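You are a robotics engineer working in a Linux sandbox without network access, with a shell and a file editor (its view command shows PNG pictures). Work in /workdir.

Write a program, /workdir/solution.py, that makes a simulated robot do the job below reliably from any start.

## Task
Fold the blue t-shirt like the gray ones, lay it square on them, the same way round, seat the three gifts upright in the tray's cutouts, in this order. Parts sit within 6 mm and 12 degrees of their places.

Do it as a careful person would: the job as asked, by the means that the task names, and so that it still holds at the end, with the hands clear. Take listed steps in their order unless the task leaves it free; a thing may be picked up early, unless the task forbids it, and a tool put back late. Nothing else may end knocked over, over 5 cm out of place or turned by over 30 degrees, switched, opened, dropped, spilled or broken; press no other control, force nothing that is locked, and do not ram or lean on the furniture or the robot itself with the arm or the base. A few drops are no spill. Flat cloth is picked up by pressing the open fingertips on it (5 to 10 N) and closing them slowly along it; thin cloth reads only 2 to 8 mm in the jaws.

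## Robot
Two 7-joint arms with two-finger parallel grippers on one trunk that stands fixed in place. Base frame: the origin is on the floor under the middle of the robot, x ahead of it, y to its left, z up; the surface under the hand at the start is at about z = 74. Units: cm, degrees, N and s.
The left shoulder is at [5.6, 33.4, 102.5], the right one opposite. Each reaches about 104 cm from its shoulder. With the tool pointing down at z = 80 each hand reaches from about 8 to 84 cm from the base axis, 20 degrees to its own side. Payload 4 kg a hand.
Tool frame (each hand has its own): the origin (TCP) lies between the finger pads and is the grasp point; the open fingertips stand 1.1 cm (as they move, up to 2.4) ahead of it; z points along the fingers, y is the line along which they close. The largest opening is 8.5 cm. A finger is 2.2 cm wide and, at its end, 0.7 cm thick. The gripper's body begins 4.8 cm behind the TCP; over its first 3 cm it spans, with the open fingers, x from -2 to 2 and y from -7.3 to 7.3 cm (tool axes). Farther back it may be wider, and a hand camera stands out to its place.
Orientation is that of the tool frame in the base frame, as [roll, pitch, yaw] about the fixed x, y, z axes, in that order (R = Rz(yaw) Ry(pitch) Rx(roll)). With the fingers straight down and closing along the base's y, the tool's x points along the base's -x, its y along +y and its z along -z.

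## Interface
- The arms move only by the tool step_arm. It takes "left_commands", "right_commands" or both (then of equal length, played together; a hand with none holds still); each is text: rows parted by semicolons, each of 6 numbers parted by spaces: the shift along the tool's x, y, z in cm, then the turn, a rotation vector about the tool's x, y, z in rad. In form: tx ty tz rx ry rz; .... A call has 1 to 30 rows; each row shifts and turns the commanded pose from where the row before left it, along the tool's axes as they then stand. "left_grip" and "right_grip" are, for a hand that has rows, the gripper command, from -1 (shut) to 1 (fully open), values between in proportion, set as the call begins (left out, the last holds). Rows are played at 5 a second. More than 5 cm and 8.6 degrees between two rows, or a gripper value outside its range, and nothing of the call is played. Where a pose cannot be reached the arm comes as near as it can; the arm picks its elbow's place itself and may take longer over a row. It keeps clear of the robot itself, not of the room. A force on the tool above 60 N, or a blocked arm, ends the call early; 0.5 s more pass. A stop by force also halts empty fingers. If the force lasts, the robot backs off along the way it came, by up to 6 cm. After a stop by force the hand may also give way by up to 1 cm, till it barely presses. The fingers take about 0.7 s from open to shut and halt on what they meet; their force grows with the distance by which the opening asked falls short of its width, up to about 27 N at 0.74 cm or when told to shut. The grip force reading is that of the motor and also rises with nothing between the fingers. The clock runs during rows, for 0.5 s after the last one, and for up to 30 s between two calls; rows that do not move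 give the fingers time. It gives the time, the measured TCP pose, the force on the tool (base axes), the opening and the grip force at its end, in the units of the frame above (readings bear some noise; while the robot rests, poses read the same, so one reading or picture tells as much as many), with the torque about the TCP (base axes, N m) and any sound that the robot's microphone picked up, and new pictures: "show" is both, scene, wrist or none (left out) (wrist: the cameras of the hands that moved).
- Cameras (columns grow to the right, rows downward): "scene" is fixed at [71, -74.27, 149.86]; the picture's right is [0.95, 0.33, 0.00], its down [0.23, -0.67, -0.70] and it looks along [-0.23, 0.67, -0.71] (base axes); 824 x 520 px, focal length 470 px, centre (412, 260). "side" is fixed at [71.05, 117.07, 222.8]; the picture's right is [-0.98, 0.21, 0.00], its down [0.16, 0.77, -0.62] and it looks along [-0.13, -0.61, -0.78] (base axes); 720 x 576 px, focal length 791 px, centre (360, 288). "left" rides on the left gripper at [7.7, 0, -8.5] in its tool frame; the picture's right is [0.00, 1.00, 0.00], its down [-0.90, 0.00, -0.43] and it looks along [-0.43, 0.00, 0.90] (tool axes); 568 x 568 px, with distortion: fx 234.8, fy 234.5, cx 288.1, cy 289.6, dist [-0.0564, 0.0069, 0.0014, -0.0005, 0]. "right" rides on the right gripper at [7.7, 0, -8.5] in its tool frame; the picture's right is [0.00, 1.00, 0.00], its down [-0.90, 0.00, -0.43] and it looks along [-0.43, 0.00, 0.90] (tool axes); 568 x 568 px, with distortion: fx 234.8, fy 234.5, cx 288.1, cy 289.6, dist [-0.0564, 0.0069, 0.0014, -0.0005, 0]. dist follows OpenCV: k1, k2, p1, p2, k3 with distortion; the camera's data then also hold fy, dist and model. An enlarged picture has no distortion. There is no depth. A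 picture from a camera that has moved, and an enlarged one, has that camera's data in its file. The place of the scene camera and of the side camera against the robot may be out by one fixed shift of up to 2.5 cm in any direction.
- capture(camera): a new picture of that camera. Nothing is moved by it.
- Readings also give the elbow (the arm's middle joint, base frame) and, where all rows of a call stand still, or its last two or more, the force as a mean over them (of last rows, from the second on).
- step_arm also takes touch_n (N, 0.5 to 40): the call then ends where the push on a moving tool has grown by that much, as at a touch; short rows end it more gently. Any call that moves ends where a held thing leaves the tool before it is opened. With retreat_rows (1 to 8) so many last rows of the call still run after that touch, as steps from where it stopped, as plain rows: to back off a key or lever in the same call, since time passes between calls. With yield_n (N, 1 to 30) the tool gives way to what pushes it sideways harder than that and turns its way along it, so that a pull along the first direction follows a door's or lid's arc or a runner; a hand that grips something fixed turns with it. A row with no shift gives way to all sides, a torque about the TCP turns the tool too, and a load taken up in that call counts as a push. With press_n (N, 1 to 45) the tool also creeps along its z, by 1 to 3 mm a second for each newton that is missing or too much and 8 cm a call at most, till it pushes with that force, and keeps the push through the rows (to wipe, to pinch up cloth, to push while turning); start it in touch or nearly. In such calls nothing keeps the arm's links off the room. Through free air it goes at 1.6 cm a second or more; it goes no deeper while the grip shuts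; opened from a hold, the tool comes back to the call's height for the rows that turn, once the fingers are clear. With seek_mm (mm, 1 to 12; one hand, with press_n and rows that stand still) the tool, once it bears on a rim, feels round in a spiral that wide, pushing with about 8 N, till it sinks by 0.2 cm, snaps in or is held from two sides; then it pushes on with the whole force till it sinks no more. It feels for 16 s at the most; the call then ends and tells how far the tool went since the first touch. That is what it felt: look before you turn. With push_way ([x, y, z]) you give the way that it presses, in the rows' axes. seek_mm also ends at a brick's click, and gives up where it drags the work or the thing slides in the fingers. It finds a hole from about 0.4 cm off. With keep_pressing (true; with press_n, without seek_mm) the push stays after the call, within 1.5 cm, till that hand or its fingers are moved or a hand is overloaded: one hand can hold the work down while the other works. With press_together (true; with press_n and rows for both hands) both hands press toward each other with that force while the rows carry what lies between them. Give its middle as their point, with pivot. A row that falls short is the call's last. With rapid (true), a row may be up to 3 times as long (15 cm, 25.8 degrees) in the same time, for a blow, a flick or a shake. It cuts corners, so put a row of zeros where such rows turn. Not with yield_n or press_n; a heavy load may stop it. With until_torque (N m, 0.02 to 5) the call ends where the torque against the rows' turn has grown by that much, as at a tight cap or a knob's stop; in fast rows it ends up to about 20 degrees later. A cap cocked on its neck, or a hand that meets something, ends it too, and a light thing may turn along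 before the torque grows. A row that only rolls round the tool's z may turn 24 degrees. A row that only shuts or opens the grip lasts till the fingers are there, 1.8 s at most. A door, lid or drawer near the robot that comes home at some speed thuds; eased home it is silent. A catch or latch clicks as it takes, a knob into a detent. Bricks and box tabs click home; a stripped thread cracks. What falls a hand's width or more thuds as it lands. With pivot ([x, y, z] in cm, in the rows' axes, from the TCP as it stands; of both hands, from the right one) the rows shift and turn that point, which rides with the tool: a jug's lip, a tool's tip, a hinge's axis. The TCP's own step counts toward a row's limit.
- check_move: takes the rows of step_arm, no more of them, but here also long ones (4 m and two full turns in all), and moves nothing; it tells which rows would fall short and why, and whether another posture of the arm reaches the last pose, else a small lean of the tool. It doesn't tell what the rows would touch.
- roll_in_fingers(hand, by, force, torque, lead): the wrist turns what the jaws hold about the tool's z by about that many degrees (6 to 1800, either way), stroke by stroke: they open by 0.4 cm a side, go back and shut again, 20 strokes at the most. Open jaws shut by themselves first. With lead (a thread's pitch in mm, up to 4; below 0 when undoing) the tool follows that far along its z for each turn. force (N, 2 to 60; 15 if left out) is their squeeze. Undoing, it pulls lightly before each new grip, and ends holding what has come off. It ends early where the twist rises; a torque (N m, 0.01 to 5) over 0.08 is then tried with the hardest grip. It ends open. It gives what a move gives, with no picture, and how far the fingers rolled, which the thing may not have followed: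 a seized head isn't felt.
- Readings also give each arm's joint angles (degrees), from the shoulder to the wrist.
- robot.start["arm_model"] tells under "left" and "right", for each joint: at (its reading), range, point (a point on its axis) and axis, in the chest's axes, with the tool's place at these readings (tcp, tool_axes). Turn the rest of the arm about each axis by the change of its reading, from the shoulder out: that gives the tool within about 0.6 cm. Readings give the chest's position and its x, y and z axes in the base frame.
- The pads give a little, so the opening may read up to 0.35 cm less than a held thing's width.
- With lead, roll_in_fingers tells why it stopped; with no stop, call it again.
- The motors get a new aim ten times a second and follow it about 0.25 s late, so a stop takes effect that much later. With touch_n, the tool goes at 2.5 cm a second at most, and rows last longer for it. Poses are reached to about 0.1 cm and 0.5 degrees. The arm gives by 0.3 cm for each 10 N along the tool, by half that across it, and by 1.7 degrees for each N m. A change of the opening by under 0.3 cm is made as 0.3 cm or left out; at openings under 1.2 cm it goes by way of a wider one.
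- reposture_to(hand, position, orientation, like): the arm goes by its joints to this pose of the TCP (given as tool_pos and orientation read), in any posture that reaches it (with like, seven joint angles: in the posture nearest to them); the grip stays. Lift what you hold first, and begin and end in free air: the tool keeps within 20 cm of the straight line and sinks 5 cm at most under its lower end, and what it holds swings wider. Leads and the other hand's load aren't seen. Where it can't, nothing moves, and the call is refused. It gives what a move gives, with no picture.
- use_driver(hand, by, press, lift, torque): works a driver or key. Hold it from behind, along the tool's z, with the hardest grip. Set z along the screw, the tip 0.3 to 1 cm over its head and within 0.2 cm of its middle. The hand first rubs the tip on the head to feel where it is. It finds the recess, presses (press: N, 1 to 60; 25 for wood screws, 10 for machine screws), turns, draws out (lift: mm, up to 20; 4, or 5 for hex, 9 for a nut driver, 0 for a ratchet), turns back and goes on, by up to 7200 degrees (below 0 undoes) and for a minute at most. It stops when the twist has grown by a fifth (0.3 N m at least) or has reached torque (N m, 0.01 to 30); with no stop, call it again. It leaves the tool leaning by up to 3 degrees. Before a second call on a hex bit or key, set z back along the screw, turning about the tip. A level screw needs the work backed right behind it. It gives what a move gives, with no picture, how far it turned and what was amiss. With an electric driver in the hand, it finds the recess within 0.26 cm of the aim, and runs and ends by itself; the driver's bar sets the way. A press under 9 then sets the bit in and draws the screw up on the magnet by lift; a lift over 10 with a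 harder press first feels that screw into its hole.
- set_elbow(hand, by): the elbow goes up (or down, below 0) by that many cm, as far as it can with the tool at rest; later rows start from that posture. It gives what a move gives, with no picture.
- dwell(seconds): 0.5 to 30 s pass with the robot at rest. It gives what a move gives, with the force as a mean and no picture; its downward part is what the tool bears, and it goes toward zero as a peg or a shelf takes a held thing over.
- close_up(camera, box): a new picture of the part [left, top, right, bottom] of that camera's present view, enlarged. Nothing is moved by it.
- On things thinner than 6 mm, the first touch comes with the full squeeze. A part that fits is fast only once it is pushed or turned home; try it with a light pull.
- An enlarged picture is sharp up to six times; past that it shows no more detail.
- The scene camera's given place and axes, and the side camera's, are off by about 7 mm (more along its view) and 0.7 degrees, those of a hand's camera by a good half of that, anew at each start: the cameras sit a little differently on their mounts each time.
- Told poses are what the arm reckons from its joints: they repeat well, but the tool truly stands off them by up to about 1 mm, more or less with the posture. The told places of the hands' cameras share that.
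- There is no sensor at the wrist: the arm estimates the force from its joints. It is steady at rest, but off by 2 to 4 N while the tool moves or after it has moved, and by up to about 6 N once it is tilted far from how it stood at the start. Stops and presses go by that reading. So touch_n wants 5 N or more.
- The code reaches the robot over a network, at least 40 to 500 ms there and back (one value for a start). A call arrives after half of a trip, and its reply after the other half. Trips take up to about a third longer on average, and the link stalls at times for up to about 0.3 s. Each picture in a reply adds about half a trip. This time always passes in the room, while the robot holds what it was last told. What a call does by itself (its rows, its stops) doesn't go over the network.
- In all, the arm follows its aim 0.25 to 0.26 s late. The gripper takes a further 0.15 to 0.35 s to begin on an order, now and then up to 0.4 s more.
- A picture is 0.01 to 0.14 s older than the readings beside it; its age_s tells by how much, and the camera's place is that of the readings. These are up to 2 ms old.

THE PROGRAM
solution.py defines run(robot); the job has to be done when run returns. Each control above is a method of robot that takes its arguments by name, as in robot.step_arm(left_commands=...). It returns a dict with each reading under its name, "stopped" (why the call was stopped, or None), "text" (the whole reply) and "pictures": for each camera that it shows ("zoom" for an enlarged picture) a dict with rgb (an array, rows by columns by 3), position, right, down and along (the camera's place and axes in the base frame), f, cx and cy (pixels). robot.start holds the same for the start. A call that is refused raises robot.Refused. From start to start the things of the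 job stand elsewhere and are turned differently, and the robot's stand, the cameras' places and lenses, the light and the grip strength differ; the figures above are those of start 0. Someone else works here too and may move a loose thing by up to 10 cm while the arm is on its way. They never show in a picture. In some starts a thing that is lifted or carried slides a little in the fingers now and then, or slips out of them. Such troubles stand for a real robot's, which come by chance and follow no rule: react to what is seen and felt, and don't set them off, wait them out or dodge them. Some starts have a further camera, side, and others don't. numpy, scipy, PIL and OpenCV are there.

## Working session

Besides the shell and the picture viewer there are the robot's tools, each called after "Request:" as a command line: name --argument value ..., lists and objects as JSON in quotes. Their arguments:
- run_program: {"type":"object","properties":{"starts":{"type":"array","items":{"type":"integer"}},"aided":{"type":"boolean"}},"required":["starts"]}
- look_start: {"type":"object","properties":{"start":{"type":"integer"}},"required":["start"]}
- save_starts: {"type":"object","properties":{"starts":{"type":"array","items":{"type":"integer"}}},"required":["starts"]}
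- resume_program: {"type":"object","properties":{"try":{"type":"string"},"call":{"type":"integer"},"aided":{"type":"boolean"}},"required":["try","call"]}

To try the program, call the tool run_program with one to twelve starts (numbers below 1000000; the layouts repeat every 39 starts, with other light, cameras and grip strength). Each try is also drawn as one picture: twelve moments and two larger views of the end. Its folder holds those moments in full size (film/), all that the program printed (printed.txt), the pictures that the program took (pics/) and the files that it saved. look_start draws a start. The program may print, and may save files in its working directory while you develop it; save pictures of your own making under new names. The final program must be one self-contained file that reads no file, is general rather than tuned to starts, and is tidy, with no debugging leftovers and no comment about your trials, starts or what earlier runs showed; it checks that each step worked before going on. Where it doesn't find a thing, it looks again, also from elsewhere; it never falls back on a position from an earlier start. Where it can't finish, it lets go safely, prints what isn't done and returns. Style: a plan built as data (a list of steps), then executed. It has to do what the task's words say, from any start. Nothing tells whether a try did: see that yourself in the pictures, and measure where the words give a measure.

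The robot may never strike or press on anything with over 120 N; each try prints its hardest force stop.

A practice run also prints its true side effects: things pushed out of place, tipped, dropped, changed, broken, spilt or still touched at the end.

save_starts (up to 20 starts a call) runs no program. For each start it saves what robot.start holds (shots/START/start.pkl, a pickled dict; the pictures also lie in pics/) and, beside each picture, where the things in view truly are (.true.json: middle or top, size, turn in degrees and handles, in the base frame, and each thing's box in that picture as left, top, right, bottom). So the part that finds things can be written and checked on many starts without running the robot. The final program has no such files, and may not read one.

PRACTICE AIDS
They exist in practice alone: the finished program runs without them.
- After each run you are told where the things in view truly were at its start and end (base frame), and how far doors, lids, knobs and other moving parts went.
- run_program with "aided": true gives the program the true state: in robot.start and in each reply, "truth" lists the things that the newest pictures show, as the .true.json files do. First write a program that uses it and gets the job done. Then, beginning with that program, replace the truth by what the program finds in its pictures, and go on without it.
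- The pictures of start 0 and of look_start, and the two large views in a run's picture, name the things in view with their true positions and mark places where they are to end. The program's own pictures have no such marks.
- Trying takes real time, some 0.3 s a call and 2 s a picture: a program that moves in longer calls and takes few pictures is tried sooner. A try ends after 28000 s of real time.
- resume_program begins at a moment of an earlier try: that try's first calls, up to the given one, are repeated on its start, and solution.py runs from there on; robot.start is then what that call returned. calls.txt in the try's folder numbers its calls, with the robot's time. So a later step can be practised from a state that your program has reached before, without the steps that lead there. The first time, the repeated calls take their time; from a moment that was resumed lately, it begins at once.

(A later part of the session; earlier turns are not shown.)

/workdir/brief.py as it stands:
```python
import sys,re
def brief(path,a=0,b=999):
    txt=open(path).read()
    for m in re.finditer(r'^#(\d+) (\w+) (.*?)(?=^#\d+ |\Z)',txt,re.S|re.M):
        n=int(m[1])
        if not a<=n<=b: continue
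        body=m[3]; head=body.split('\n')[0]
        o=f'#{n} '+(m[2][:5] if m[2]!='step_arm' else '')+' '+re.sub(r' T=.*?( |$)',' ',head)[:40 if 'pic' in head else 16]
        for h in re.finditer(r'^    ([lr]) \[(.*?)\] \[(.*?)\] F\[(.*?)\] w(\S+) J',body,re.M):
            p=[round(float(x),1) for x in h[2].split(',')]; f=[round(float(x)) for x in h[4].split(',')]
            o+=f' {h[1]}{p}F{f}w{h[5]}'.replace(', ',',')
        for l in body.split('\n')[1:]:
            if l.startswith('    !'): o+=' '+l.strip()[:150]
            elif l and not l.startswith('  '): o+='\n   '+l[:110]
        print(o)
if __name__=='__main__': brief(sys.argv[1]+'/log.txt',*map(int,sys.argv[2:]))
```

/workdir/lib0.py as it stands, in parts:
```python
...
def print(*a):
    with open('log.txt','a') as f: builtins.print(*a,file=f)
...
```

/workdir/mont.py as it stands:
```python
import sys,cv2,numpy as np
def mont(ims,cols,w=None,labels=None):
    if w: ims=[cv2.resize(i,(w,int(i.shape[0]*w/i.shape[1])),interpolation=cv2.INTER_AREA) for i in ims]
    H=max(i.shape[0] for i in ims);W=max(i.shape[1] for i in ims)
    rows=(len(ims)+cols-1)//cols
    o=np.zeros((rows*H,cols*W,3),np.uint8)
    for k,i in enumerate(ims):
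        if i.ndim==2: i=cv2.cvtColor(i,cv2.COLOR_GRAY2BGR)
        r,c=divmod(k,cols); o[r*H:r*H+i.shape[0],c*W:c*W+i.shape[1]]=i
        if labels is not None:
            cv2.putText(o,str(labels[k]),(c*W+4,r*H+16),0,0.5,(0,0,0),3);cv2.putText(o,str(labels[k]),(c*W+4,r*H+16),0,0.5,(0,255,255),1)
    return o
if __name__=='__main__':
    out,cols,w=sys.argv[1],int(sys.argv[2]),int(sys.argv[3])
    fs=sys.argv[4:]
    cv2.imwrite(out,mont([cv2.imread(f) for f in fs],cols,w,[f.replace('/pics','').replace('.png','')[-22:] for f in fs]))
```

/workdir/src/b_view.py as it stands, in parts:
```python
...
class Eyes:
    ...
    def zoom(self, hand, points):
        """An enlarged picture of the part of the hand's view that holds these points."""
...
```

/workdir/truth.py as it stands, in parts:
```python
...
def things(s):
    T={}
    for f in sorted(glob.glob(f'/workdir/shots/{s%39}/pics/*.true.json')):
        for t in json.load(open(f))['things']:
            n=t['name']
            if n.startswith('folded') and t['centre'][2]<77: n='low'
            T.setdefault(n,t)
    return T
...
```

Request:
run_program --starts '[2030,2032,2034,2037,2040,2042]'

```text
start 2030: the program ran to its end; ended at 515 s after 205 calls; force stops 0; side effects: none; picture: runs/016_start2030/film.png
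truly, at the start (base frame, cm): blue t-shirt middle [47.3, 5.9, 77.2], its own corners (two of the hem, then the upper outer ends) [[39.4, 5.5, 74.1], [46.6, 6.4, 74.1], [52.2, -3.9, 74.1], [41.8, 13.6, 74.1]], the middle of its top edge [55.7, 3.7, 74.5], 21% lying open; gift tray middle [50.8, -37.3, 74.9], turned -99.0 degrees; soap tin middle [49.9, 49.8, 76.5], turned -179.0 degrees; coin purse middle [50.2, 37.3, 76.3], turned 109.0 degrees; suede brush middle [58.6, 35.3, 76.5], turned -18.0 degrees; gift board middle [52.8, 41.0, 74.6], turned -83.0 degrees; folded gray t-shirt middle [45.5, -36.5, 77.5], turned -98.0 degrees; folded gray t-shirt middle [46.0, -37.3, 75.4], turned -99.0 degrees
truly, at the end (base frame, cm): blue t-shirt middle [42.7, -35.7, 80.3], its own corners (two of the hem, then the upper outer ends) [[52.3, -34.5, 79.5], [51.7, -40.3, 79.1], [38.9, -32.4, 80.6], [43.8, -41.2, 80.2]], the middle of its top edge [54.0, -37.9, 78.8], 23% lying open; gift tray middle [50.8, -37.3, 74.9], turned -99.0 degrees; soap tin middle [64.1, -31.9, 75.7], turned 81.0 degrees; coin purse middle [62.9, -39.7, 75.5], turned -99.0 degrees; suede brush middle [61.8, -46.9, 75.7], turned -99.0 degrees; folded gray t-shirt middle [45.5, -36.5, 77.5], turned -98.0 degrees; folded gray t-shirt middle [46.0, -37.3, 75.4], turned -99.0 degrees; gift board middle [52.8, 41.0, 74.6], turned -83.0 degrees
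seat the purse: the right hand does not hold the purse
The shirt lies folded on the pile and the three gifts are seated.

start 2032: the program ran to its end; ended at 575 s after 252 calls; force stops 0; side effects: none; picture: runs/016_start2032/film.png
truly, at the start (base frame, cm): blue t-shirt middle [52.3, 15.9, 77.2], its own corners (two of the hem, then the upper outer ends) [[44.4, 15.5, 74.1], [51.6, 16.4, 74.1], [57.2, 6.1, 74.1], [46.8, 23.6, 74.1]], the middle of its top edge [60.7, 13.7, 74.5], 21% lying open; gift tray middle [55.2, -16.8, 74.9], turned -81.0 degrees; soap tin middle [54.2, 60.0, 76.5], turned 111.0 degrees; coin purse middle [59.2, 47.0, 76.3], turned 119.0 degrees; suede brush middle [49.9, 41.4, 76.5], turned -33.0 degrees; folded gray t-shirt middle [49.9, -17.7, 77.5], turned -81.0 degrees; folded gray t-shirt middle [50.6, -17.1, 75.4], turned -81.0 degrees; gift board middle [55.0, 51.8, 74.6], turned -74.0 degrees
truly, at the end (base frame, cm): blue t-shirt middle [47.7, -18.1, 80.3], its own corners (two of the hem, then the upper outer ends) [[55.2, -12.1, 78.9], [57.3, -20.3, 78.7], [48.4, -21.9, 79.7], [47.5, -16.6, 80.0]], the middle of its top edge [59.0, -17.4, 78.7], 25% lying open; gift tray middle [55.2, -16.8, 74.9], turned -81.0 degrees; soap tin middle [66.2, -7.6, 75.7], turned 16.0 degrees; coin purse middle [67.5, -15.4, 75.5], turned -80.0 degrees; suede brush middle [48.6, 19.2, 75.3], turned -46.0 degrees; gift board middle [55.0, 51.8, 74.6], turned -74.0 degrees; folded gray t-shirt middle [49.9, -17.7, 77.5], turned -81.0 degrees
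bring the brush: a move ended early: stopped in row 12 (left hand): the held thing left the tool; the commanded pose is now the measured one
seat the brush: the brush has been moved
seat the brush: the brush has been moved
seat the brush: the brush has been moved
seat the brush: the brush has been moved
seat the brush: the brush has been moved
seat the brush: the brush has been moved
Not done: seat the brush; take the hands away

start 2034: the program ran to its end; ended at 551 s after 224 calls; force stops 0; side effects: none; picture: runs/016_start2034/film.png
truly, at the start (base frame, cm): blue t-shirt middle [52.3, 5.9, 77.2], its own corners (two of the hem, then the upper outer ends) [[44.4, 5.5, 74.1], [51.6, 6.4, 74.1], [57.2, -3.9, 74.1], [46.8, 13.6, 74.1]], the middle of its top edge [60.7, 3.7, 74.5], 21% lying open; gift tray middle [55.2, -27.7, 74.9], turned -72.0 degrees; soap tin middle [50.4, 42.3, 76.5], turned 124.0 degrees; coin purse middle [66.7, 41.0, 76.3], turned -38.0 degrees; suede brush middle [66.3, 49.3, 76.4], turned 86.0 degrees; folded gray t-shirt middle [50.1, -29.4, 77.5], turned -72.0 degrees; folded gray t-shirt middle [50.7, -29.1, 75.4], turned -73.0 degrees; gift board middle [58.2, 38.8, 74.6], turned -77.0 degrees
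truly, at the end (base frame, cm): blue t-shirt middle [49.7, -30.5, 80.3], its own corners (two of the hem, then the upper outer ends) [[56.6, -22.0, 79.4], [57.1, -30.7, 79.6], [49.7, -31.1, 81.5], [53.9, -32.8, 79.7]], the middle of its top edge [62.1, -29.3, 78.5], 25% lying open; gift tray middle [55.2, -27.6, 74.9], turned -72.0 degrees; soap tin middle [64.8, -17.1, 75.7], turned 63.0 degrees; coin purse middle [67.2, -24.3, 75.5], turned -72.0 degrees; suede brush middle [69.5, -31.3, 75.7], turned 108.0 degrees; folded gray t-shirt middle [50.1, -29.3, 77.5], turned -72.0 degrees; folded gray t-shirt middle [50.7, -29.0, 75.4], turned -72.0 degrees; gift board middle [58.7, 38.4, 74.6], turned -74.0 degrees
bring the tin: the left hand does not hold the tin
seat the tin: a move ended early: stopped in row 4 (right hand): the held thing left the tool; the commanded pose is now the measured one
The shirt lies folded on the pile and the three gifts are seated.

start 2037: the program ran to its end; ended at 516 s after 213 calls; force stops 0; side effects: none; picture: runs/016_start2037/film.png
truly, at the start (base frame, cm): blue t-shirt middle [57.6, -53.4, 77.2], its own corners (two of the hem, then the upper outer ends) [[65.5, -52.7, 74.1], [58.3, -53.8, 74.1], [52.4, -43.7, 74.1], [63.3, -61.0, 74.1]], the middle of its top edge [49.2, -51.4, 74.5], 21% lying open; gift tray middle [48.3, -24.2, 74.9], turned -99.0 degrees; soap tin middle [58.8, 33.9, 75.9], turned 157.0 degrees; coin purse middle [46.4, 35.1, 76.0], turned 58.0 degrees; suede brush middle [42.2, 46.1, 76.2], turned 89.0 degrees; folded gray t-shirt middle [43.0, -23.5, 77.5], turned -99.0 degrees; folded gray t-shirt middle [43.5, -24.3, 75.4], turned -100.0 degrees
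truly, at the end (base frame, cm): blue t-shirt middle [42.1, -23.1, 80.2], its own corners (two of the hem, then the upper outer ends) [[53.3, -21.4, 79.2], [49.1, -27.7, 79.0], [44.9, -22.0, 82.1], [40.8, -18.3, 79.5]], the middle of its top edge [53.6, -23.8, 78.7], 24% lying open; gift tray middle [48.3, -24.2, 74.9], turned -99.0 degrees; soap tin middle [61.7, -18.9, 75.7], turned 72.0 degrees; coin purse middle [60.5, -26.8, 75.5], turned -99.0 degrees; suede brush middle [59.4, -33.9, 75.7], turned 81.0 degrees; gift board middle [53.4, 45.6, 74.6], turned -91.0 degrees; folded gray t-shirt middle [43.0, -23.4, 77.5], turned -99.0 degrees; folded gray t-shirt middle [43.5, -24.2, 75.4], turned -99.0 degrees
The shirt lies folded on the pile and the three gifts are seated.

start 2040: the program ran to its end; ended at 554 s after 200 calls; force stops 0; side effects: none; picture: runs/016_start2040/film.png
truly, at the start (base frame, cm): blue t-shirt middle [52.3, 20.9, 77.2], its own corners (two of the hem, then the upper outer ends) [[44.4, 20.5, 74.1], [51.6, 21.4, 74.1], [57.2, 11.1, 74.1], [46.8, 28.6, 74.1]], the middle of its top edge [60.7, 18.7, 74.5], 21% lying open; gift tray middle [52.4, -18.6, 74.9], turned -113.0 degrees; soap tin middle [67.3, 46.8, 76.2], turned -65.0 degrees; coin purse middle [48.8, 52.2, 76.1], turned -61.0 degrees; suede brush middle [64.6, 55.9, 76.5], turned -100.0 degrees; folded gray t-shirt middle [47.4, -16.6, 77.5], turned -112.0 degrees; folded gray t-shirt middle [47.7, -16.6, 75.4], turned -113.0 degrees
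truly, at the end (base frame, cm): blue t-shirt middle [47.5, -16.9, 80.1], its own corners (two of the hem, then the upper outer ends) [[56.1, -16.4, 78.7], [53.6, -21.2, 79.6], [52.4, -15.6, 80.8], [47.2, -21.9, 80.9]], the middle of its top edge [58.1, -21.7, 77.6], 25% lying open; gift tray middle [52.1, -18.7, 74.9], turned -113.0 degrees; soap tin middle [66.3, -16.7, 75.7], turned -173.0 degrees; coin purse middle [63.1, -23.9, 75.5], turned -113.0 degrees; suede brush middle [60.3, -30.6, 75.7], turned -113.0 degrees; gift board middle [60.3, 58.5, 74.6], turned -99.0 degrees; folded gray t-shirt middle [47.1, -16.7, 77.5], turned -113.0 degrees
The shirt lies folded on the pile and the three gifts are seated.

start 2042: the program ran to its end; ended at 755 s after 272 calls; force stops 0; side effects: none; picture: runs/016_start2042/film.png
truly, at the start (base frame, cm): blue t-shirt middle [46.7, 9.1, 77.2], its own corners (two of the hem, then the upper outer ends) [[54.6, 9.6, 74.1], [47.4, 8.7, 74.1], [41.8, 18.9, 74.1], [52.2, 1.4, 74.1]], the middle of its top edge [38.3, 11.3, 74.5], 20% lying open; gift tray middle [51.6, -23.4, 74.9], turned -93.0 degrees; soap tin middle [46.2, 35.5, 76.5], turned 144.0 degrees; coin purse middle [50.6, 52.1, 76.3], turned -169.0 degrees; suede brush middle [62.1, 42.1, 76.5], turned 156.0 degrees; gift board middle [54.5, 43.7, 74.6], turned -91.0 degrees; folded gray t-shirt middle [46.3, -23.2, 77.5], turned -93.0 degrees; folded gray t-shirt middle [46.8, -23.5, 75.4], turned -93.0 degrees
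truly, at the end (base frame, cm): blue t-shirt middle [44.0, -23.8, 80.3], its own corners (two of the hem, then the upper outer ends) [[53.3, -20.4, 78.9], [51.7, -30.4, 79.8], [45.6, -27.7, 81.6], [45.7, -21.3, 79.8]], the middle of its top edge [53.8, -27.7, 78.7], 23% lying open; gift tray middle [51.6, -23.4, 74.9], turned -93.0 degrees; soap tin middle [64.4, -17.0, 75.7], turned 65.0 degrees; coin purse middle [64.0, -24.7, 75.5], turned -94.0 degrees; suede brush middle [63.6, -32.0, 75.7], turned 87.0 degrees; gift board middle [54.5, 43.7, 74.6], turned -91.0 degrees; folded gray t-shirt middle [46.3, -23.2, 77.5], turned -93.0 degrees; folded gray t-shirt middle [46.8, -23.5, 75.4], turned -93.0 degrees
The shirt lies folded on the pile and the three gifts are seated.
```

```bash
cd /workdir; cat drawing.py; python3 - <<'E'
import glob,cv2
from mont import mont
ims=[];lab=[]
for r in sorted(glob.glob('runs/016_*')):
    fs=sorted(glob.glob(r+'/look*.png'))
    for f in fs[-6:]: ims.append(cv2.imread(f)); lab.append(r[-4:]+' '+f.split('look')[1][:-4][:14])
cv2.imwrite('v/a.png',mont(ims,6,290,lab))
E
ls runs/016_start2030/film
```

```text
import numpy as np,cv2
def ortho_view(v,mid,half,ppc,z=74.4):
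    n=int(2*half*ppc); g=(np.arange(n)+.5)/ppc-half
    X=np.stack(np.broadcast_arrays(mid[0]+g[:,None],mid[1]+g[None,:],np.float64(z)),-1)
    return cv2.remap(v.rgb,v.project(X).astype(np.float32),None,cv2.INTER_LINEAR)
def px(p,mid,half,ppc): return (int((p[1]-mid[1]+half)*ppc),int((p[0]-mid[0]+half)*ppc))
def draw_shirt(sh,v,half=28,ppc=8,marks=(),z=74.4):
    im=ortho_view(v,sh.middle,half,ppc,z); P=lambda p:px(p,sh.middle,half,ppc)
    for p in sh.ring[::2]: cv2.circle(im,P(p),0,(255,255,255),1)
    for k in sh.corners:
        cv2.circle(im,P(k.xy),3,(255,0,0),1); cv2.putText(im,str(int(k.sharpness)),P(k.xy-2*k.inward),0,.4,(0,0,0),1)
    for m in marks: cv2.drawMarker(im,P(m),(255,255,0),cv2.MARKER_CROSS,9,1)
    return im
00_0s.png
01_31s.png
02_53s.png
03_81s.png
04_112s.png
05_137s.png
06_180s.png
07_219s.png
08_277s.png
09_347s.png
10_411s.png
11_515s.png
```

View /workdir/v/a.png

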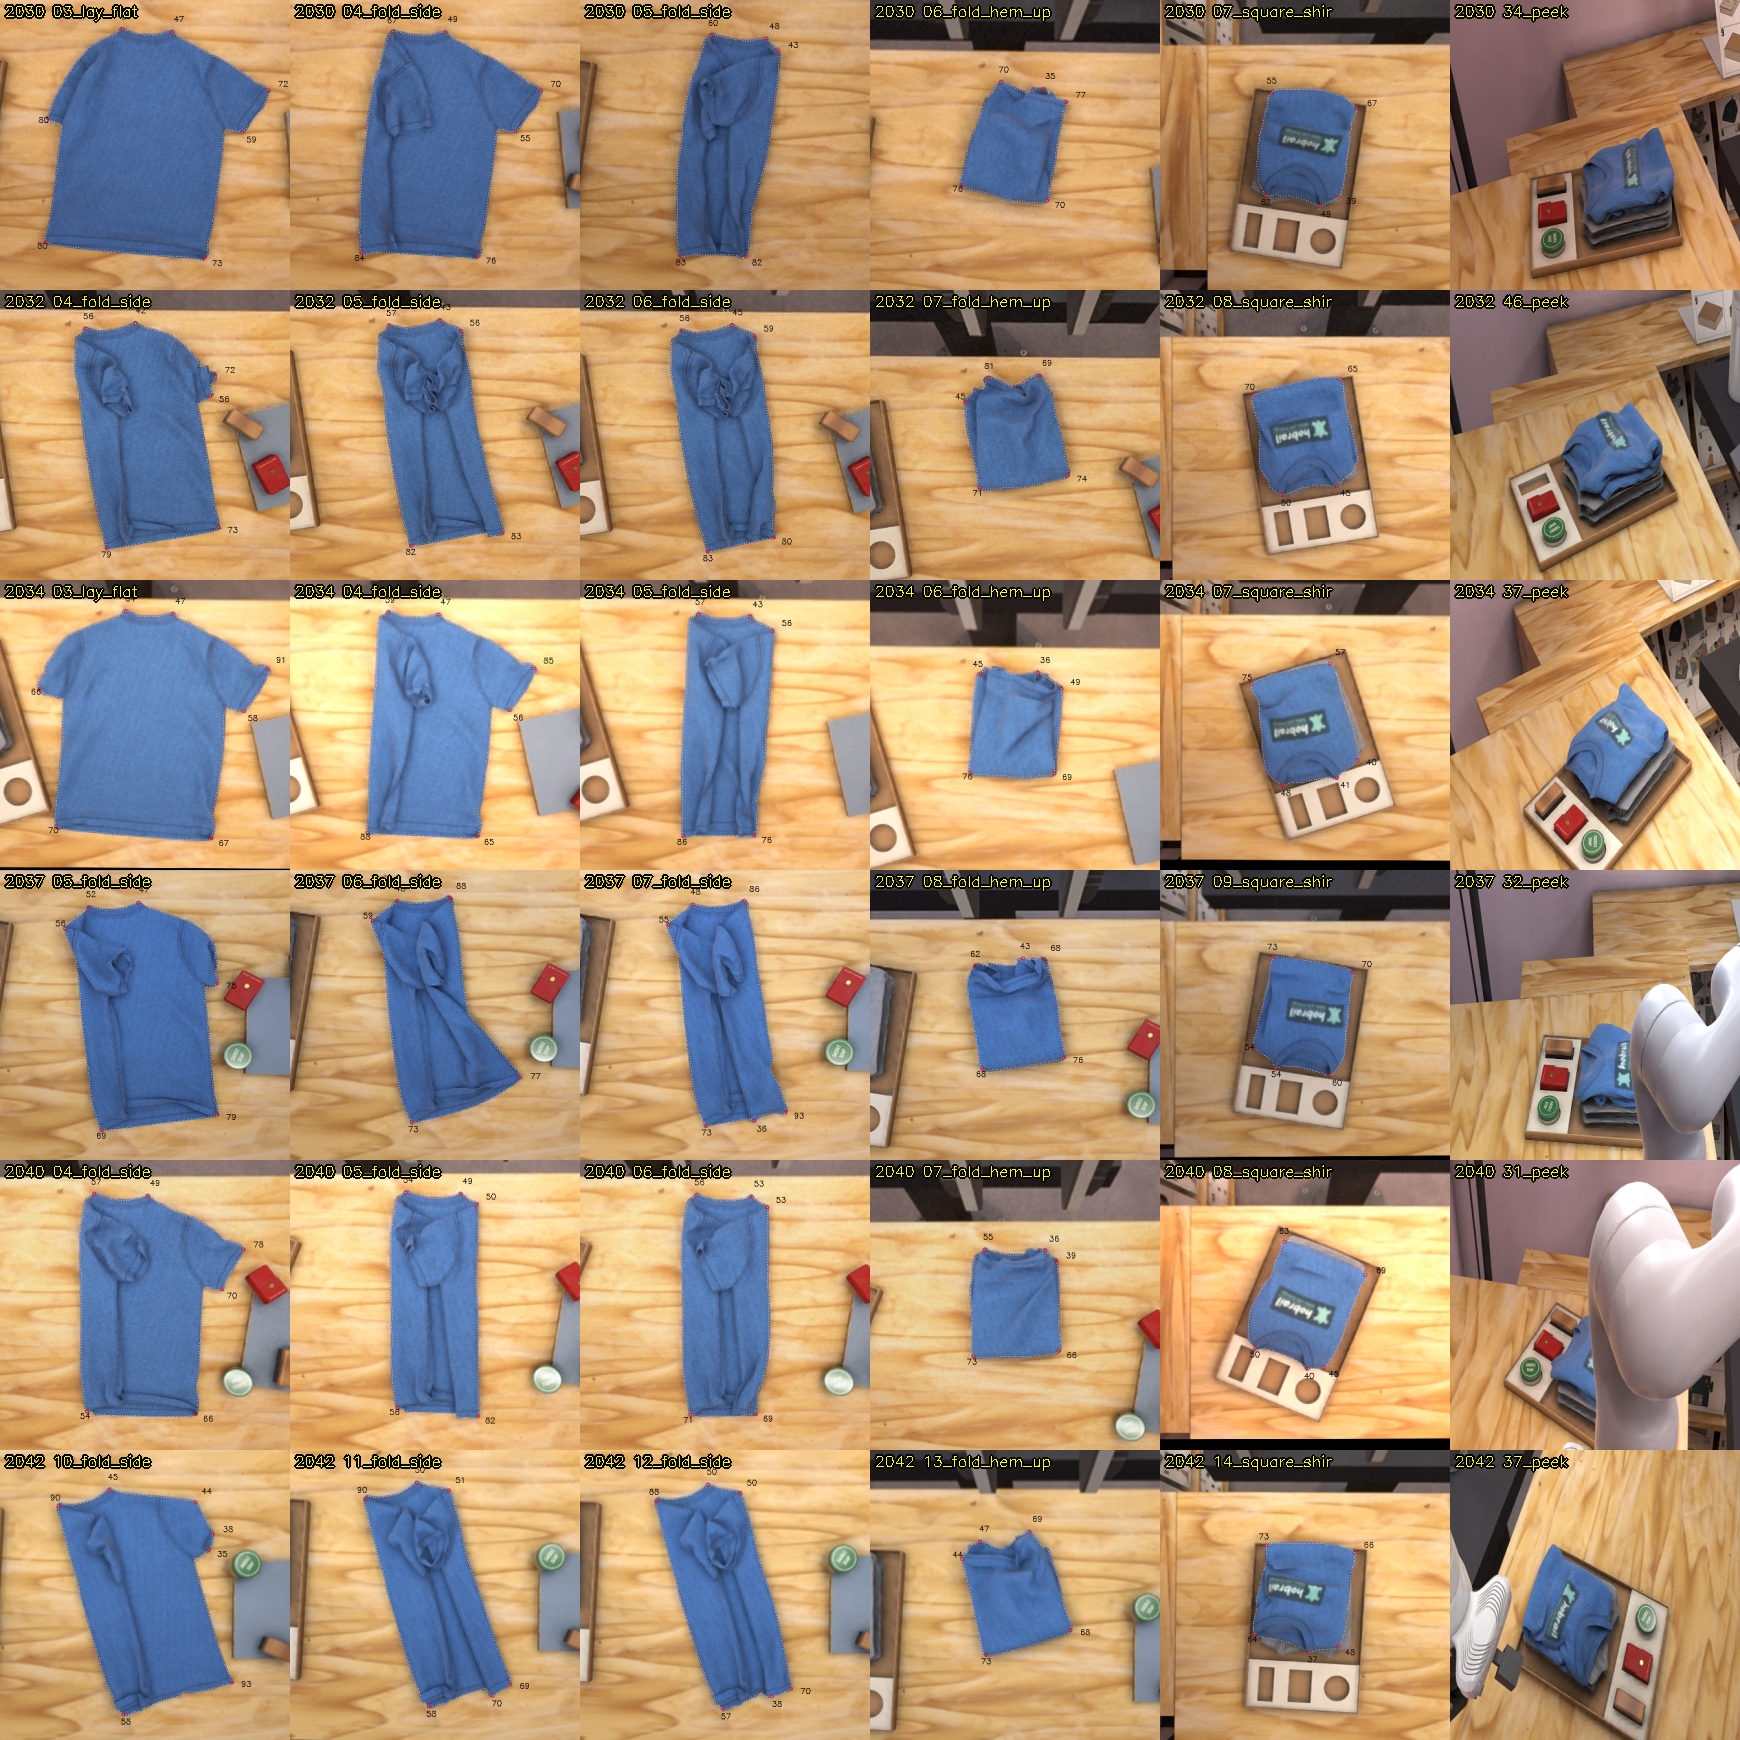

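View /workdir/runs/016_start2034/film.png

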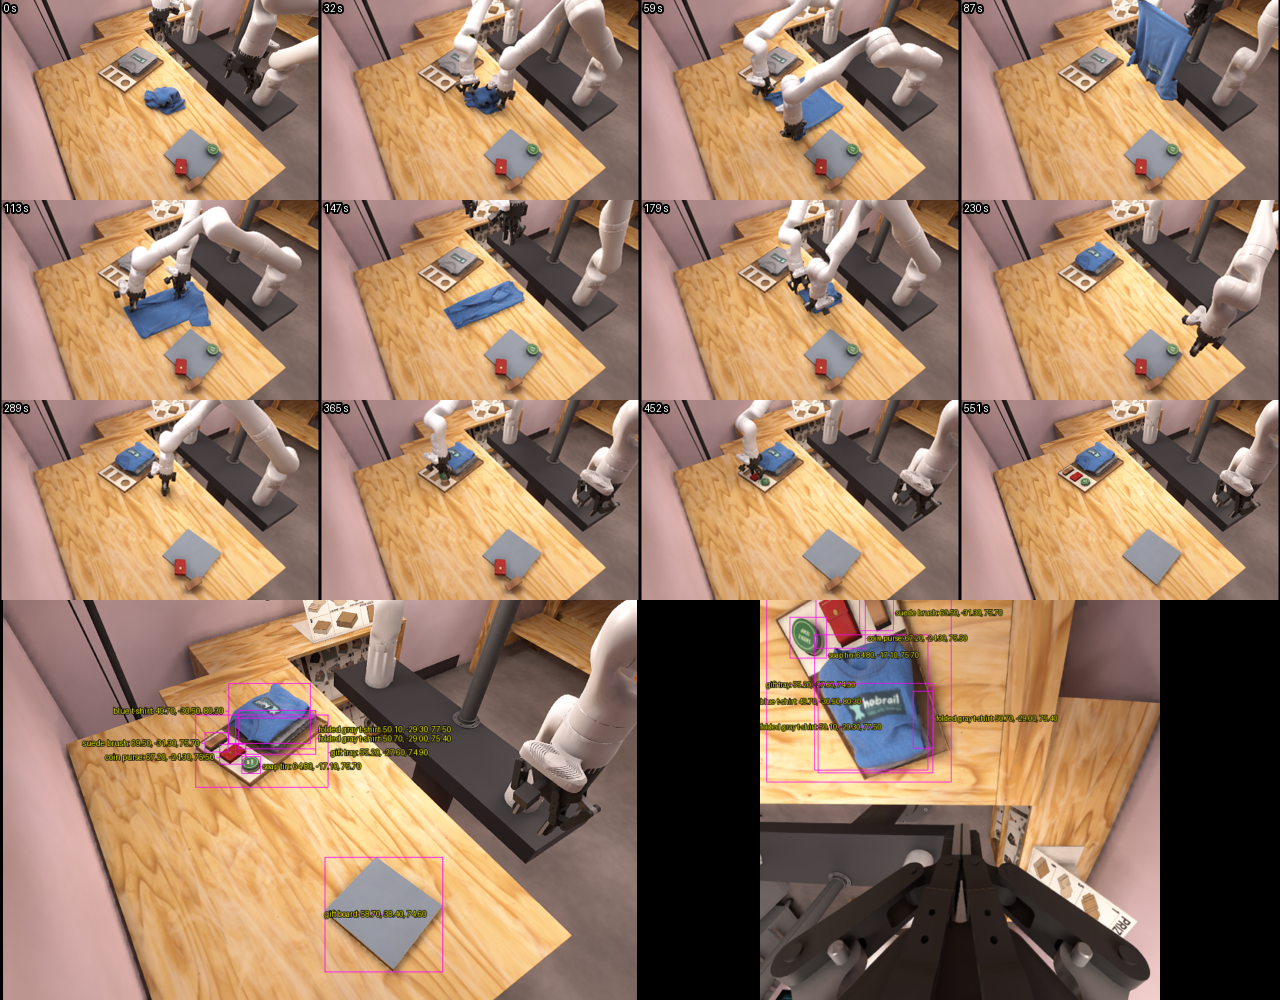

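```bash
cd /workdir; cat truth.py; python3 - <<'E'
import glob,cv2
from mont import mont
ims=[];lab=[]
for r in sorted(glob.glob('runs/016_*')):
    f=sorted(glob.glob(r+'/pics/*zoom.png'))[-1]; im=cv2.imread(f); print(im.shape); ims.append(im); lab.append(r[-4:])
cv2.imwrite('v/a.png',mont(ims[:3]+ims[5:],2,700,lab[:3]+lab[5:]))
E
```

```text
import json,glob,numpy as np
def things(s):
    T={}
    for f in sorted(glob.glob(f'/workdir/shots/{s%39}/pics/*.true.json')):
        for t in json.load(open(f))['things']:
            n=t['name']
            if n.startswith('folded') and t['centre'][2]<77: n='low'
            T.setdefault(n,t)
    return T
def rect(t):
    a=np.radians(t['yaw']); R=np.array([[np.cos(a),-np.sin(a)],[np.sin(a),np.cos(a)]])
    return np.array(t['centre'][:2])+(np.array([[1,1],[1,-1],[-1,-1],[-1,1]])*np.array(t['size'][:2])/2)@R.T
def local(t,u,v,z):
    a=np.radians(t['yaw']); return np.array([t['centre'][0]+u*np.cos(a)-v*np.sin(a),t['centre'][1]+u*np.sin(a)+v*np.cos(a),z])
(520, 824, 3)
(520, 824, 3)
(520, 824, 3)
(520, 824, 3)
(520, 824, 3)
(520, 824, 3)
```

View /workdir/v/a.png

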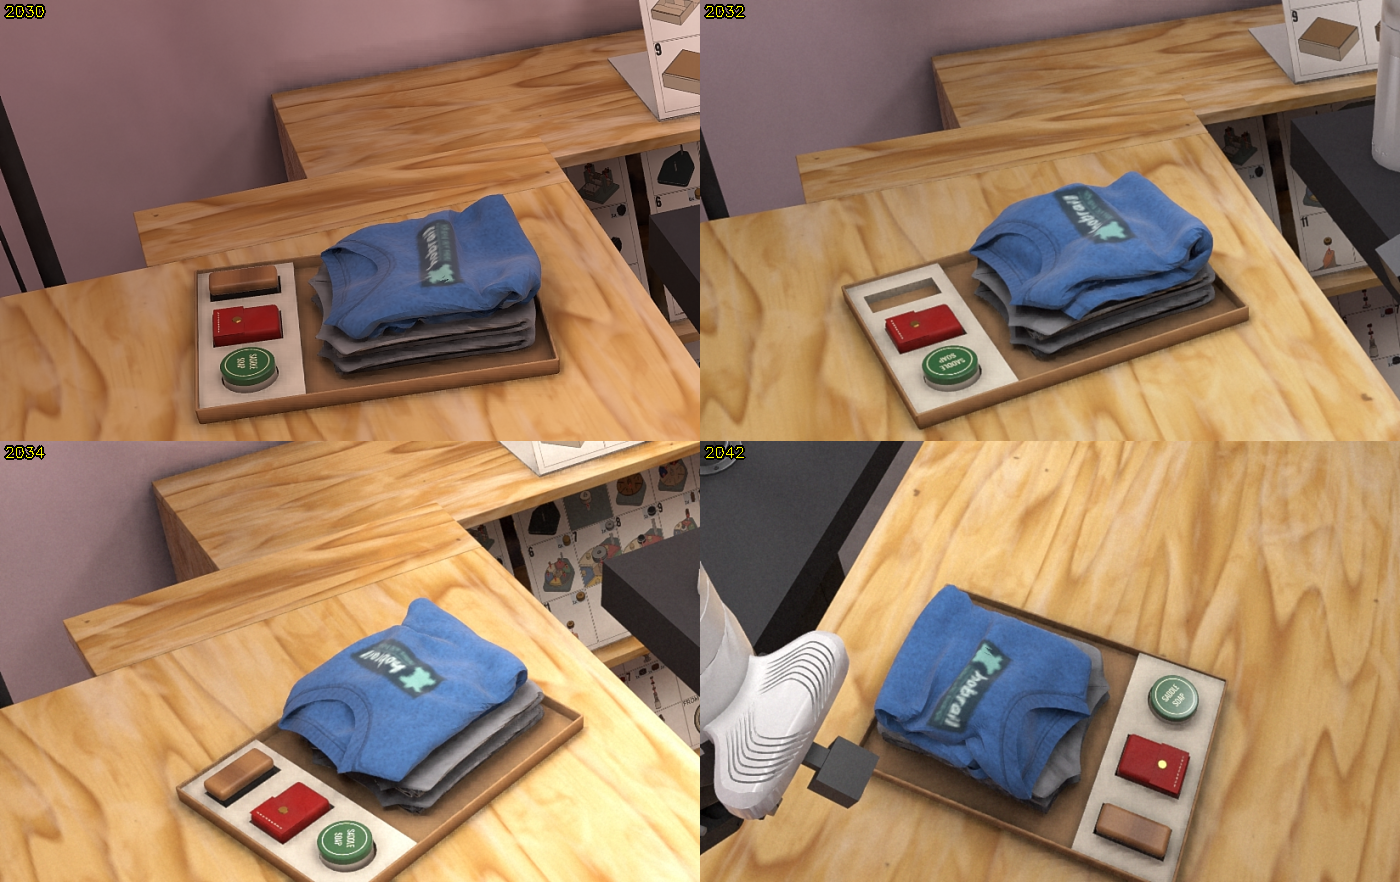

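```bash
cd /workdir; python3 - <<'E'
import json
from truth import things
T=things(6)
for n in ('blue t-shirt','folded gray t-shirt','low'): print(T[n])
E
```

```text
{'name': 'blue t-shirt', 'centre': [52.3, 5.9, 77.2], 'corners': [[42.2, 11.1, 74.4], [57.1, -5.8, 74.8], [62.1, 1.5, 74.2], [45.2, 15.9, 74.4]], 'top_z': 85.1, 'own_corners': [[44.4, 5.5, 74.1], [51.6, 6.4, 74.1], [57.2, -3.9, 74.1], [46.8, 13.6, 74.1]], 'lies_open': 0.21, 'neck': [60.7, 3.7, 74.5], 'box': [41, 175, 155, 294]}
{'name': 'folded gray t-shirt', 'centre': [50.1, -29.4, 77.5], 'size': [18.9, 22.9, 2.1], 'yaw': -72.0, 'tilt': 0, 'foot_top_z': [76.5, 78.6]}
{'name': 'folded gray t-shirt', 'centre': [50.7, -29.1, 75.4], 'size': [18.9, 22.9, 2.1], 'yaw': -73.0, 'tilt': 0, 'foot_top_z': [74.2, 76.6], 'box': [-17, 252, -8, 277]}
```

```bash
cd /workdir; for s in 2030 2032 2034 2037 2040 2042; do echo "--- $s"; grep "^FIT" runs/016_start$s/log.txt | tail -4 | cut -c1-150; python3 brief.py runs/016_start$s | sed -n '/== lay the shirt on/,/== square/p' | grep " l\[.* r\[" | sed -n '3,9p' | cut -c1-110; done
```

```text
--- 2030
FIT [28.7  4.2] -5.5 miss 0.95 u -0.4 43.7 v -6.9/17.3 -8.2/23.6 -8.5/16.4 -8.7/16.1 -8.3/15.8
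FIT [29.1  5.5] -9.4 miss 1.37 u -0.3 43.9 v -7.3/8.0 -8.4/8.2 -8.5/8.4 -8.0/7.9 -6.8/7.6
FIT [29.2  5.4] -9.2 miss 0.84 u -0.4 43.7 v -7.3/8.0 -8.4/8.2 -8.6/8.4 -8.1/7.9 -6.8/7.5
FIT [27.8  6.3] -10.8 miss 1.64 u 0.4 22.7 v -6.9/8.3 -8.1/8.4 -8.5/8.4
#60  12s sim 1.6  l[49.7,9.2,76.8]F[0,0,2]w5.06/0.7 r[46.8,-4.4,77.0]F[0,0,0]w5.06/0.8
#61  39s sim 3.8  l[49.7,9.1,77.0]F[-2,0,9]w0.83/20.7 r[46.9,-4.4,77.2]F[-1,1,3]w0.9/20.9
#62  53s sim 3.2  l[37.4,11.8,105.6]F[-1,-2,0]w0.77/20.6 r[34.8,-2.1,105.7]F[0,0,-2]w0.83/20.9
#63  69s sim 4.4  l[60.3,-30.6,104.9]F[0,-4,0]w0.77/20.1 r[59.2,-44.9,105.9]F[-1,1,0]w0.83/21.5
#64  76s sim 4.1  l[38.4,-27.4,82.5]F[1,-2,3]w0.8/20.6 r[36.9,-41.4,82.9]F[1,0,2]w0.83/21.0
#65  36s sim 2.2  l[38.3,-27.4,82.4]F[0,-2,0]w5.06/0.0 r[36.9,-41.5,82.9]F[0,0,-1]w5.06/0.1
#66  20s sim 2.6  l[38.4,-27.3,99.8]F[0,-1,1]w5.06/0.0 r[36.9,-41.3,100.2]F[0,0,-1]w5.06/0.1
--- 2032
FIT [30.8 16.7] 7.3 miss 0.93 u -0.3 42.5 v -7.9/13.2 -7.9/18.4 -8.1/14.5 -7.9/14.9 -7.3/15.1
FIT [30.8 16.9] 8.4 miss 1.02 u -0.4 42.7 v -8.2/8.1 -8.2/8.7 -8.5/8.7 -8.3/8.2 -7.7/7.4
FIT [30.7 16.9] 8.4 miss 0.52 u -0.4 42.7 v -8.3/8.1 -8.3/8.6 -8.5/8.7 -8.3/8.2 -7.7/7.4
FIT [30.2 15.2] 12.3 miss 2.43 u 0.7 22.8 v -8.2/8.4 -8.7/8.6 -8.8/8.6
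#74  22s sim 1.4  l[49.6,26.4,76.8]F[0,-1,5]w5.05/0.4 r[52.1,12.4,76.7]F[1,-2,4]w5.05/0.5
#75  57s sim 2.3  l[49.6,26.4,77.1]F[0,-2,12]w0.75/31.5 r[52.1,12.4,77.2]F[-2,-2,10]w0.67/45.1
#76  54s sim 2.8  l[37.0,23.8,106.1]F[0,-1,0]w0.72/30.6 r[39.9,9.8,105.3]F[1,-2,2]w0.67/44.6
#77  47s sim 3.0  l[63.2,-7.9,105.3]F[0,-1,-2]w0.72/29.6 r[65.7,-22.6,106.0]F[0,1,0]w0.67/45.3
#78  58s sim 4.7  l[40.9,-12.0,82.6]F[3,-1,4]w0.75/30.6 r[43.8,-26.2,82.8]F[1,-1,3]w0.67/44.7
#79  16s sim 2.2  l[40.8,-11.9,82.4]F[0,0,1]w4.99/0.0 r[43.8,-26.2,82.7]F[1,-1,2]w4.99/0.0
#80  7s sim 2.3  l[40.9,-12.0,99.7]F[1,-1,1]w4.99/0.1 r[43.7,-26.1,100.2]F[1,-1,0]w4.99/0.0
--- 2034
FIT [31.   9.1] -3.5 miss 1.65 u -0.2 43.0 v -7.9/15.7 -7.9/21.9 -8.0/14.6 -8.0/14.4 -7.9/13.8
FIT [31.   9.5] -3.1 miss 1.11 u 0.0 43.1 v -8.0/8.3 -7.9/8.2 -8.0/8.1 -8.0/7.9 -7.5/6.9
FIT [31.1  9.6] -3.6 miss 0.6 u -0.1 43.1 v -8.1/8.2 -7.9/8.2 -8.0/8.1 -7.9/7.9 -7.4/7.1
FIT [32.1  9.8] -4.7 miss 2.2 u 0.2 21.0 v -8.4/8.4 -8.3/8.4 -8.2/8.3
#59  11s sim 1.8  l[51.6,15.0,76.9]F[2,2,2]w5.01/1.0 r[51.4,0.9,77.0]F[0,-1,2]w5.04/0.1
#60  24s sim 2.4  l[51.7,15.0,77.1]F[1,0,4]w0.81/32.2 r[51.4,1.0,77.3]F[-2,0,6]w0.75/32.2
#61  24s sim 3.2  l[40.3,16.0,103.7]F[0,3,-2]w0.75/31.6 r[39.6,2.0,104.5]F[0,0,0]w0.72/32.2
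#62  59s sim 4.8  l[61.6,-18.3,103.9]F[1,2,-2]w0.75/31.6 r[66.0,-31.7,104.5]F[-2,-1,0]w0.72/31.8
#63  83s sim 4.1  l[42.1,-24.5,82.4]F[2,2,2]w0.75/32.1 r[45.5,-38.2,83.1]F[-1,1,2]w0.72/31.8
#64  42s sim 2.4  l[42.1,-24.5,82.3]F[0,2,0]w4.95/0.0 r[45.5,-38.2,83.0]F[0,-1,0]w4.95/0.1
#65  21s sim 2.1  l[42.1,-24.5,99.9]F[-2,-1,1]w4.95/0.1 r[45.4,-38.1,100.4]F[0,0,0]w4.95/0.1
--- 2037
FIT [29.6  9.4] 6.9 miss 0.63 u -0.3 42.9 v -9.2/15.3 -7.9/18.9 -8.1/16.0 -8.2/15.7 -8.2/15.4
FIT [29.5  8. ] 9.3 miss 1.15 u 0.1 43.3 v -7.9/7.8 -6.9/7.8 -7.5/7.7 -8.0/7.6 -8.1/7.8
FIT [30.1  8.4] 8.6 miss 1.04 u -0.5 42.6 v -8.1/7.6 -7.1/7.7 -7.7/7.7 -8.0/7.8 -7.9/8.2
FIT [30.5  7.7] 9.2 miss 2.13 u 0.1 20.9 v -8.2/8.0 -8.1/8.3 -8.2/8.2
#82  7s sim 1.5  l[48.7,17.1,76.8]F[0,1,0]w5.09/0.4 r[50.6,4.5,76.9]F[0,1,2]w4.99/0.4
#83  22s sim 2.9  l[48.7,17.0,77.2]F[-2,1,9]w0.83/40.1 r[50.6,4.5,77.2]F[0,3,5]w0.9/38.0
#84  20s sim 2.8  l[37.3,15.5,104.3]F[1,-2,-1]w0.83/40.2 r[39.1,2.3,104.3]F[0,5,0]w0.83/38.5
#85  21s sim 3.2  l[58.6,-19.6,104.2]F[0,-2,-2]w0.8/39.0 r[57.5,-32.9,104.0]F[-1,3,1]w0.83/37.0
#86  32s sim 3.8  l[38.0,-16.5,82.8]F[1,-1,2]w0.8/38.9 r[36.7,-29.5,82.6]F[2,1,5]w0.83/37.9
#87  18s sim 2.5  l[37.9,-16.4,82.7]F[1,1,0]w4.99/0.1 r[36.5,-29.6,82.5]F[1,1,2]w5.06/0.1
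#88  8s sim 1.8  l[37.9,-16.4,100.1]F[1,0,-1]w4.99/0.0 r[36.5,-29.7,99.9]F[0,2,0]w5.06/0.0
--- 2040
FIT [32.5 25.6] -2.3 miss 1.21 u -1.1 41.6 v -8.4/17.7 -8.4/21.6 -7.9/15.4 -7.5/15.3 -6.9/15.1
FIT [32.3 25.3] 0.2 miss 1.34 u -0.7 42.0 v -8.1/8.2 -8.4/8.2 -8.2/8.4 -8.1/8.4 -7.9/6.9
FIT [31.9 25.3] 0.2 miss 0.46 u -0.4 42.3 v -8.1/8.2 -8.4/8.2 -8.3/8.4 -8.1/8.4 -7.9/7.0
FIT [33.2 24.8] 1.2 miss 2.16 u -0.0 20.9 v -8.2/8.4 -8.4/8.4 -8.5/8.5
#69  29s sim 2.0  l[52.3,32.4,76.8]F[0,1,3]w5.09/0.1 r[53.1,18.0,76.7]F[-1,1,1]w5.05/0.4
#70  63s sim 3.0  l[52.4,32.3,77.1]F[0,1,4]w0.68/34.8 r[53.1,18.1,77.1]F[-1,-1,4]w0.72/21.4
#71  51s sim 3.1  l[40.8,32.1,104.0]F[0,0,-2]w0.68/33.5 r[41.3,17.9,104.2]F[1,1,-1]w0.72/20.9
#72  43s sim 4.5  l[63.2,-14.9,103.8]F[-1,0,0]w0.68/33.2 r[59.1,-28.7,104.3]F[-1,2,-1]w0.72/19.7
#73  31s sim 4.3  l[43.9,-7.5,82.5]F[1,-1,2]w0.68/33.3 r[39.1,-21.0,82.7]F[1,1,0]w0.72/19.8
#74  13s sim 2.5  l[43.9,-7.5,82.4]F[-1,0,0]w5.02/0.1 r[39.2,-21.0,82.7]F[0,1,-1]w5.02/0.1
#75  8s sim 2.2  l[43.8,-7.5,100.0]F[0,0,-1]w5.02/0.0 r[39.1,-20.9,100.1]F[0,0,-2]w5.02/0.0
--- 2042
FIT [32.6  8.2] 15.3 miss 0.9 u -0.3 42.5 v -7.9/16.4 -8.0/19.7 -8.1/14.7 -7.9/14.8 -7.6/15.1
FIT [32.8  8.6] 16.0 miss 0.82 u -0.4 42.3 v -8.2/8.5 -8.3/8.4 -8.5/8.3 -8.3/8.4 -7.9/7.9
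FIT [32.6  8.5] 15.9 miss 0.99 u -0.3 42.5 v -8.2/8.5 -8.3/8.4 -8.4/8.3 -8.3/8.4 -7.9/8.0
FIT [31.4  8.8] 14.1 miss 1.95 u 0.7 22.6 v -8.4/7.9 -8.5/8.6 -8.7/8.7
#141  16s sim 2.4  l[50.1,20.8,76.9]F[0,0,0]w5.04/0.1 r[53.6,7.2,77.3]F[0,-2,1]w4.99/0.1
#142  31s sim 3.5  l[50.1,20.7,77.1]F[-1,1,1]w0.81/17.8 r[53.6,7.2,77.4]F[0,-2,4]w0.75/25.1
#143  27s sim 3.2  l[37.8,17.9,105.8]F[0,-1,-2]w0.75/17.3 r[41.4,3.9,106.5]F[1,-2,0]w0.73/24.3
#144  32s sim 4.4  l[60.9,-16.2,105.9]F[-1,-1,-3]w0.75/16.6 r[60.8,-30.6,106.3]F[0,-3,0]w0.73/24.4
#145  44s sim 4.4  l[38.6,-15.1,82.6]F[-1,-2,-2]w0.75/16.8 r[37.8,-29.5,83.1]F[0,-2,1]w0.73/24.5
#146  12s sim 2.3  l[38.6,-15.0,82.5]F[-1,0,-2]w5.04/0.1 r[37.8,-29.5,83.1]F[1,-3,0]w5.04/0.1
#147  8s sim 2.7  l[38.5,-15.1,100.0]F[1,-1,-2]w5.04/0.1 r[37.8,-29.5,100.4]F[1,-4,-2]w5.04/0.1
```

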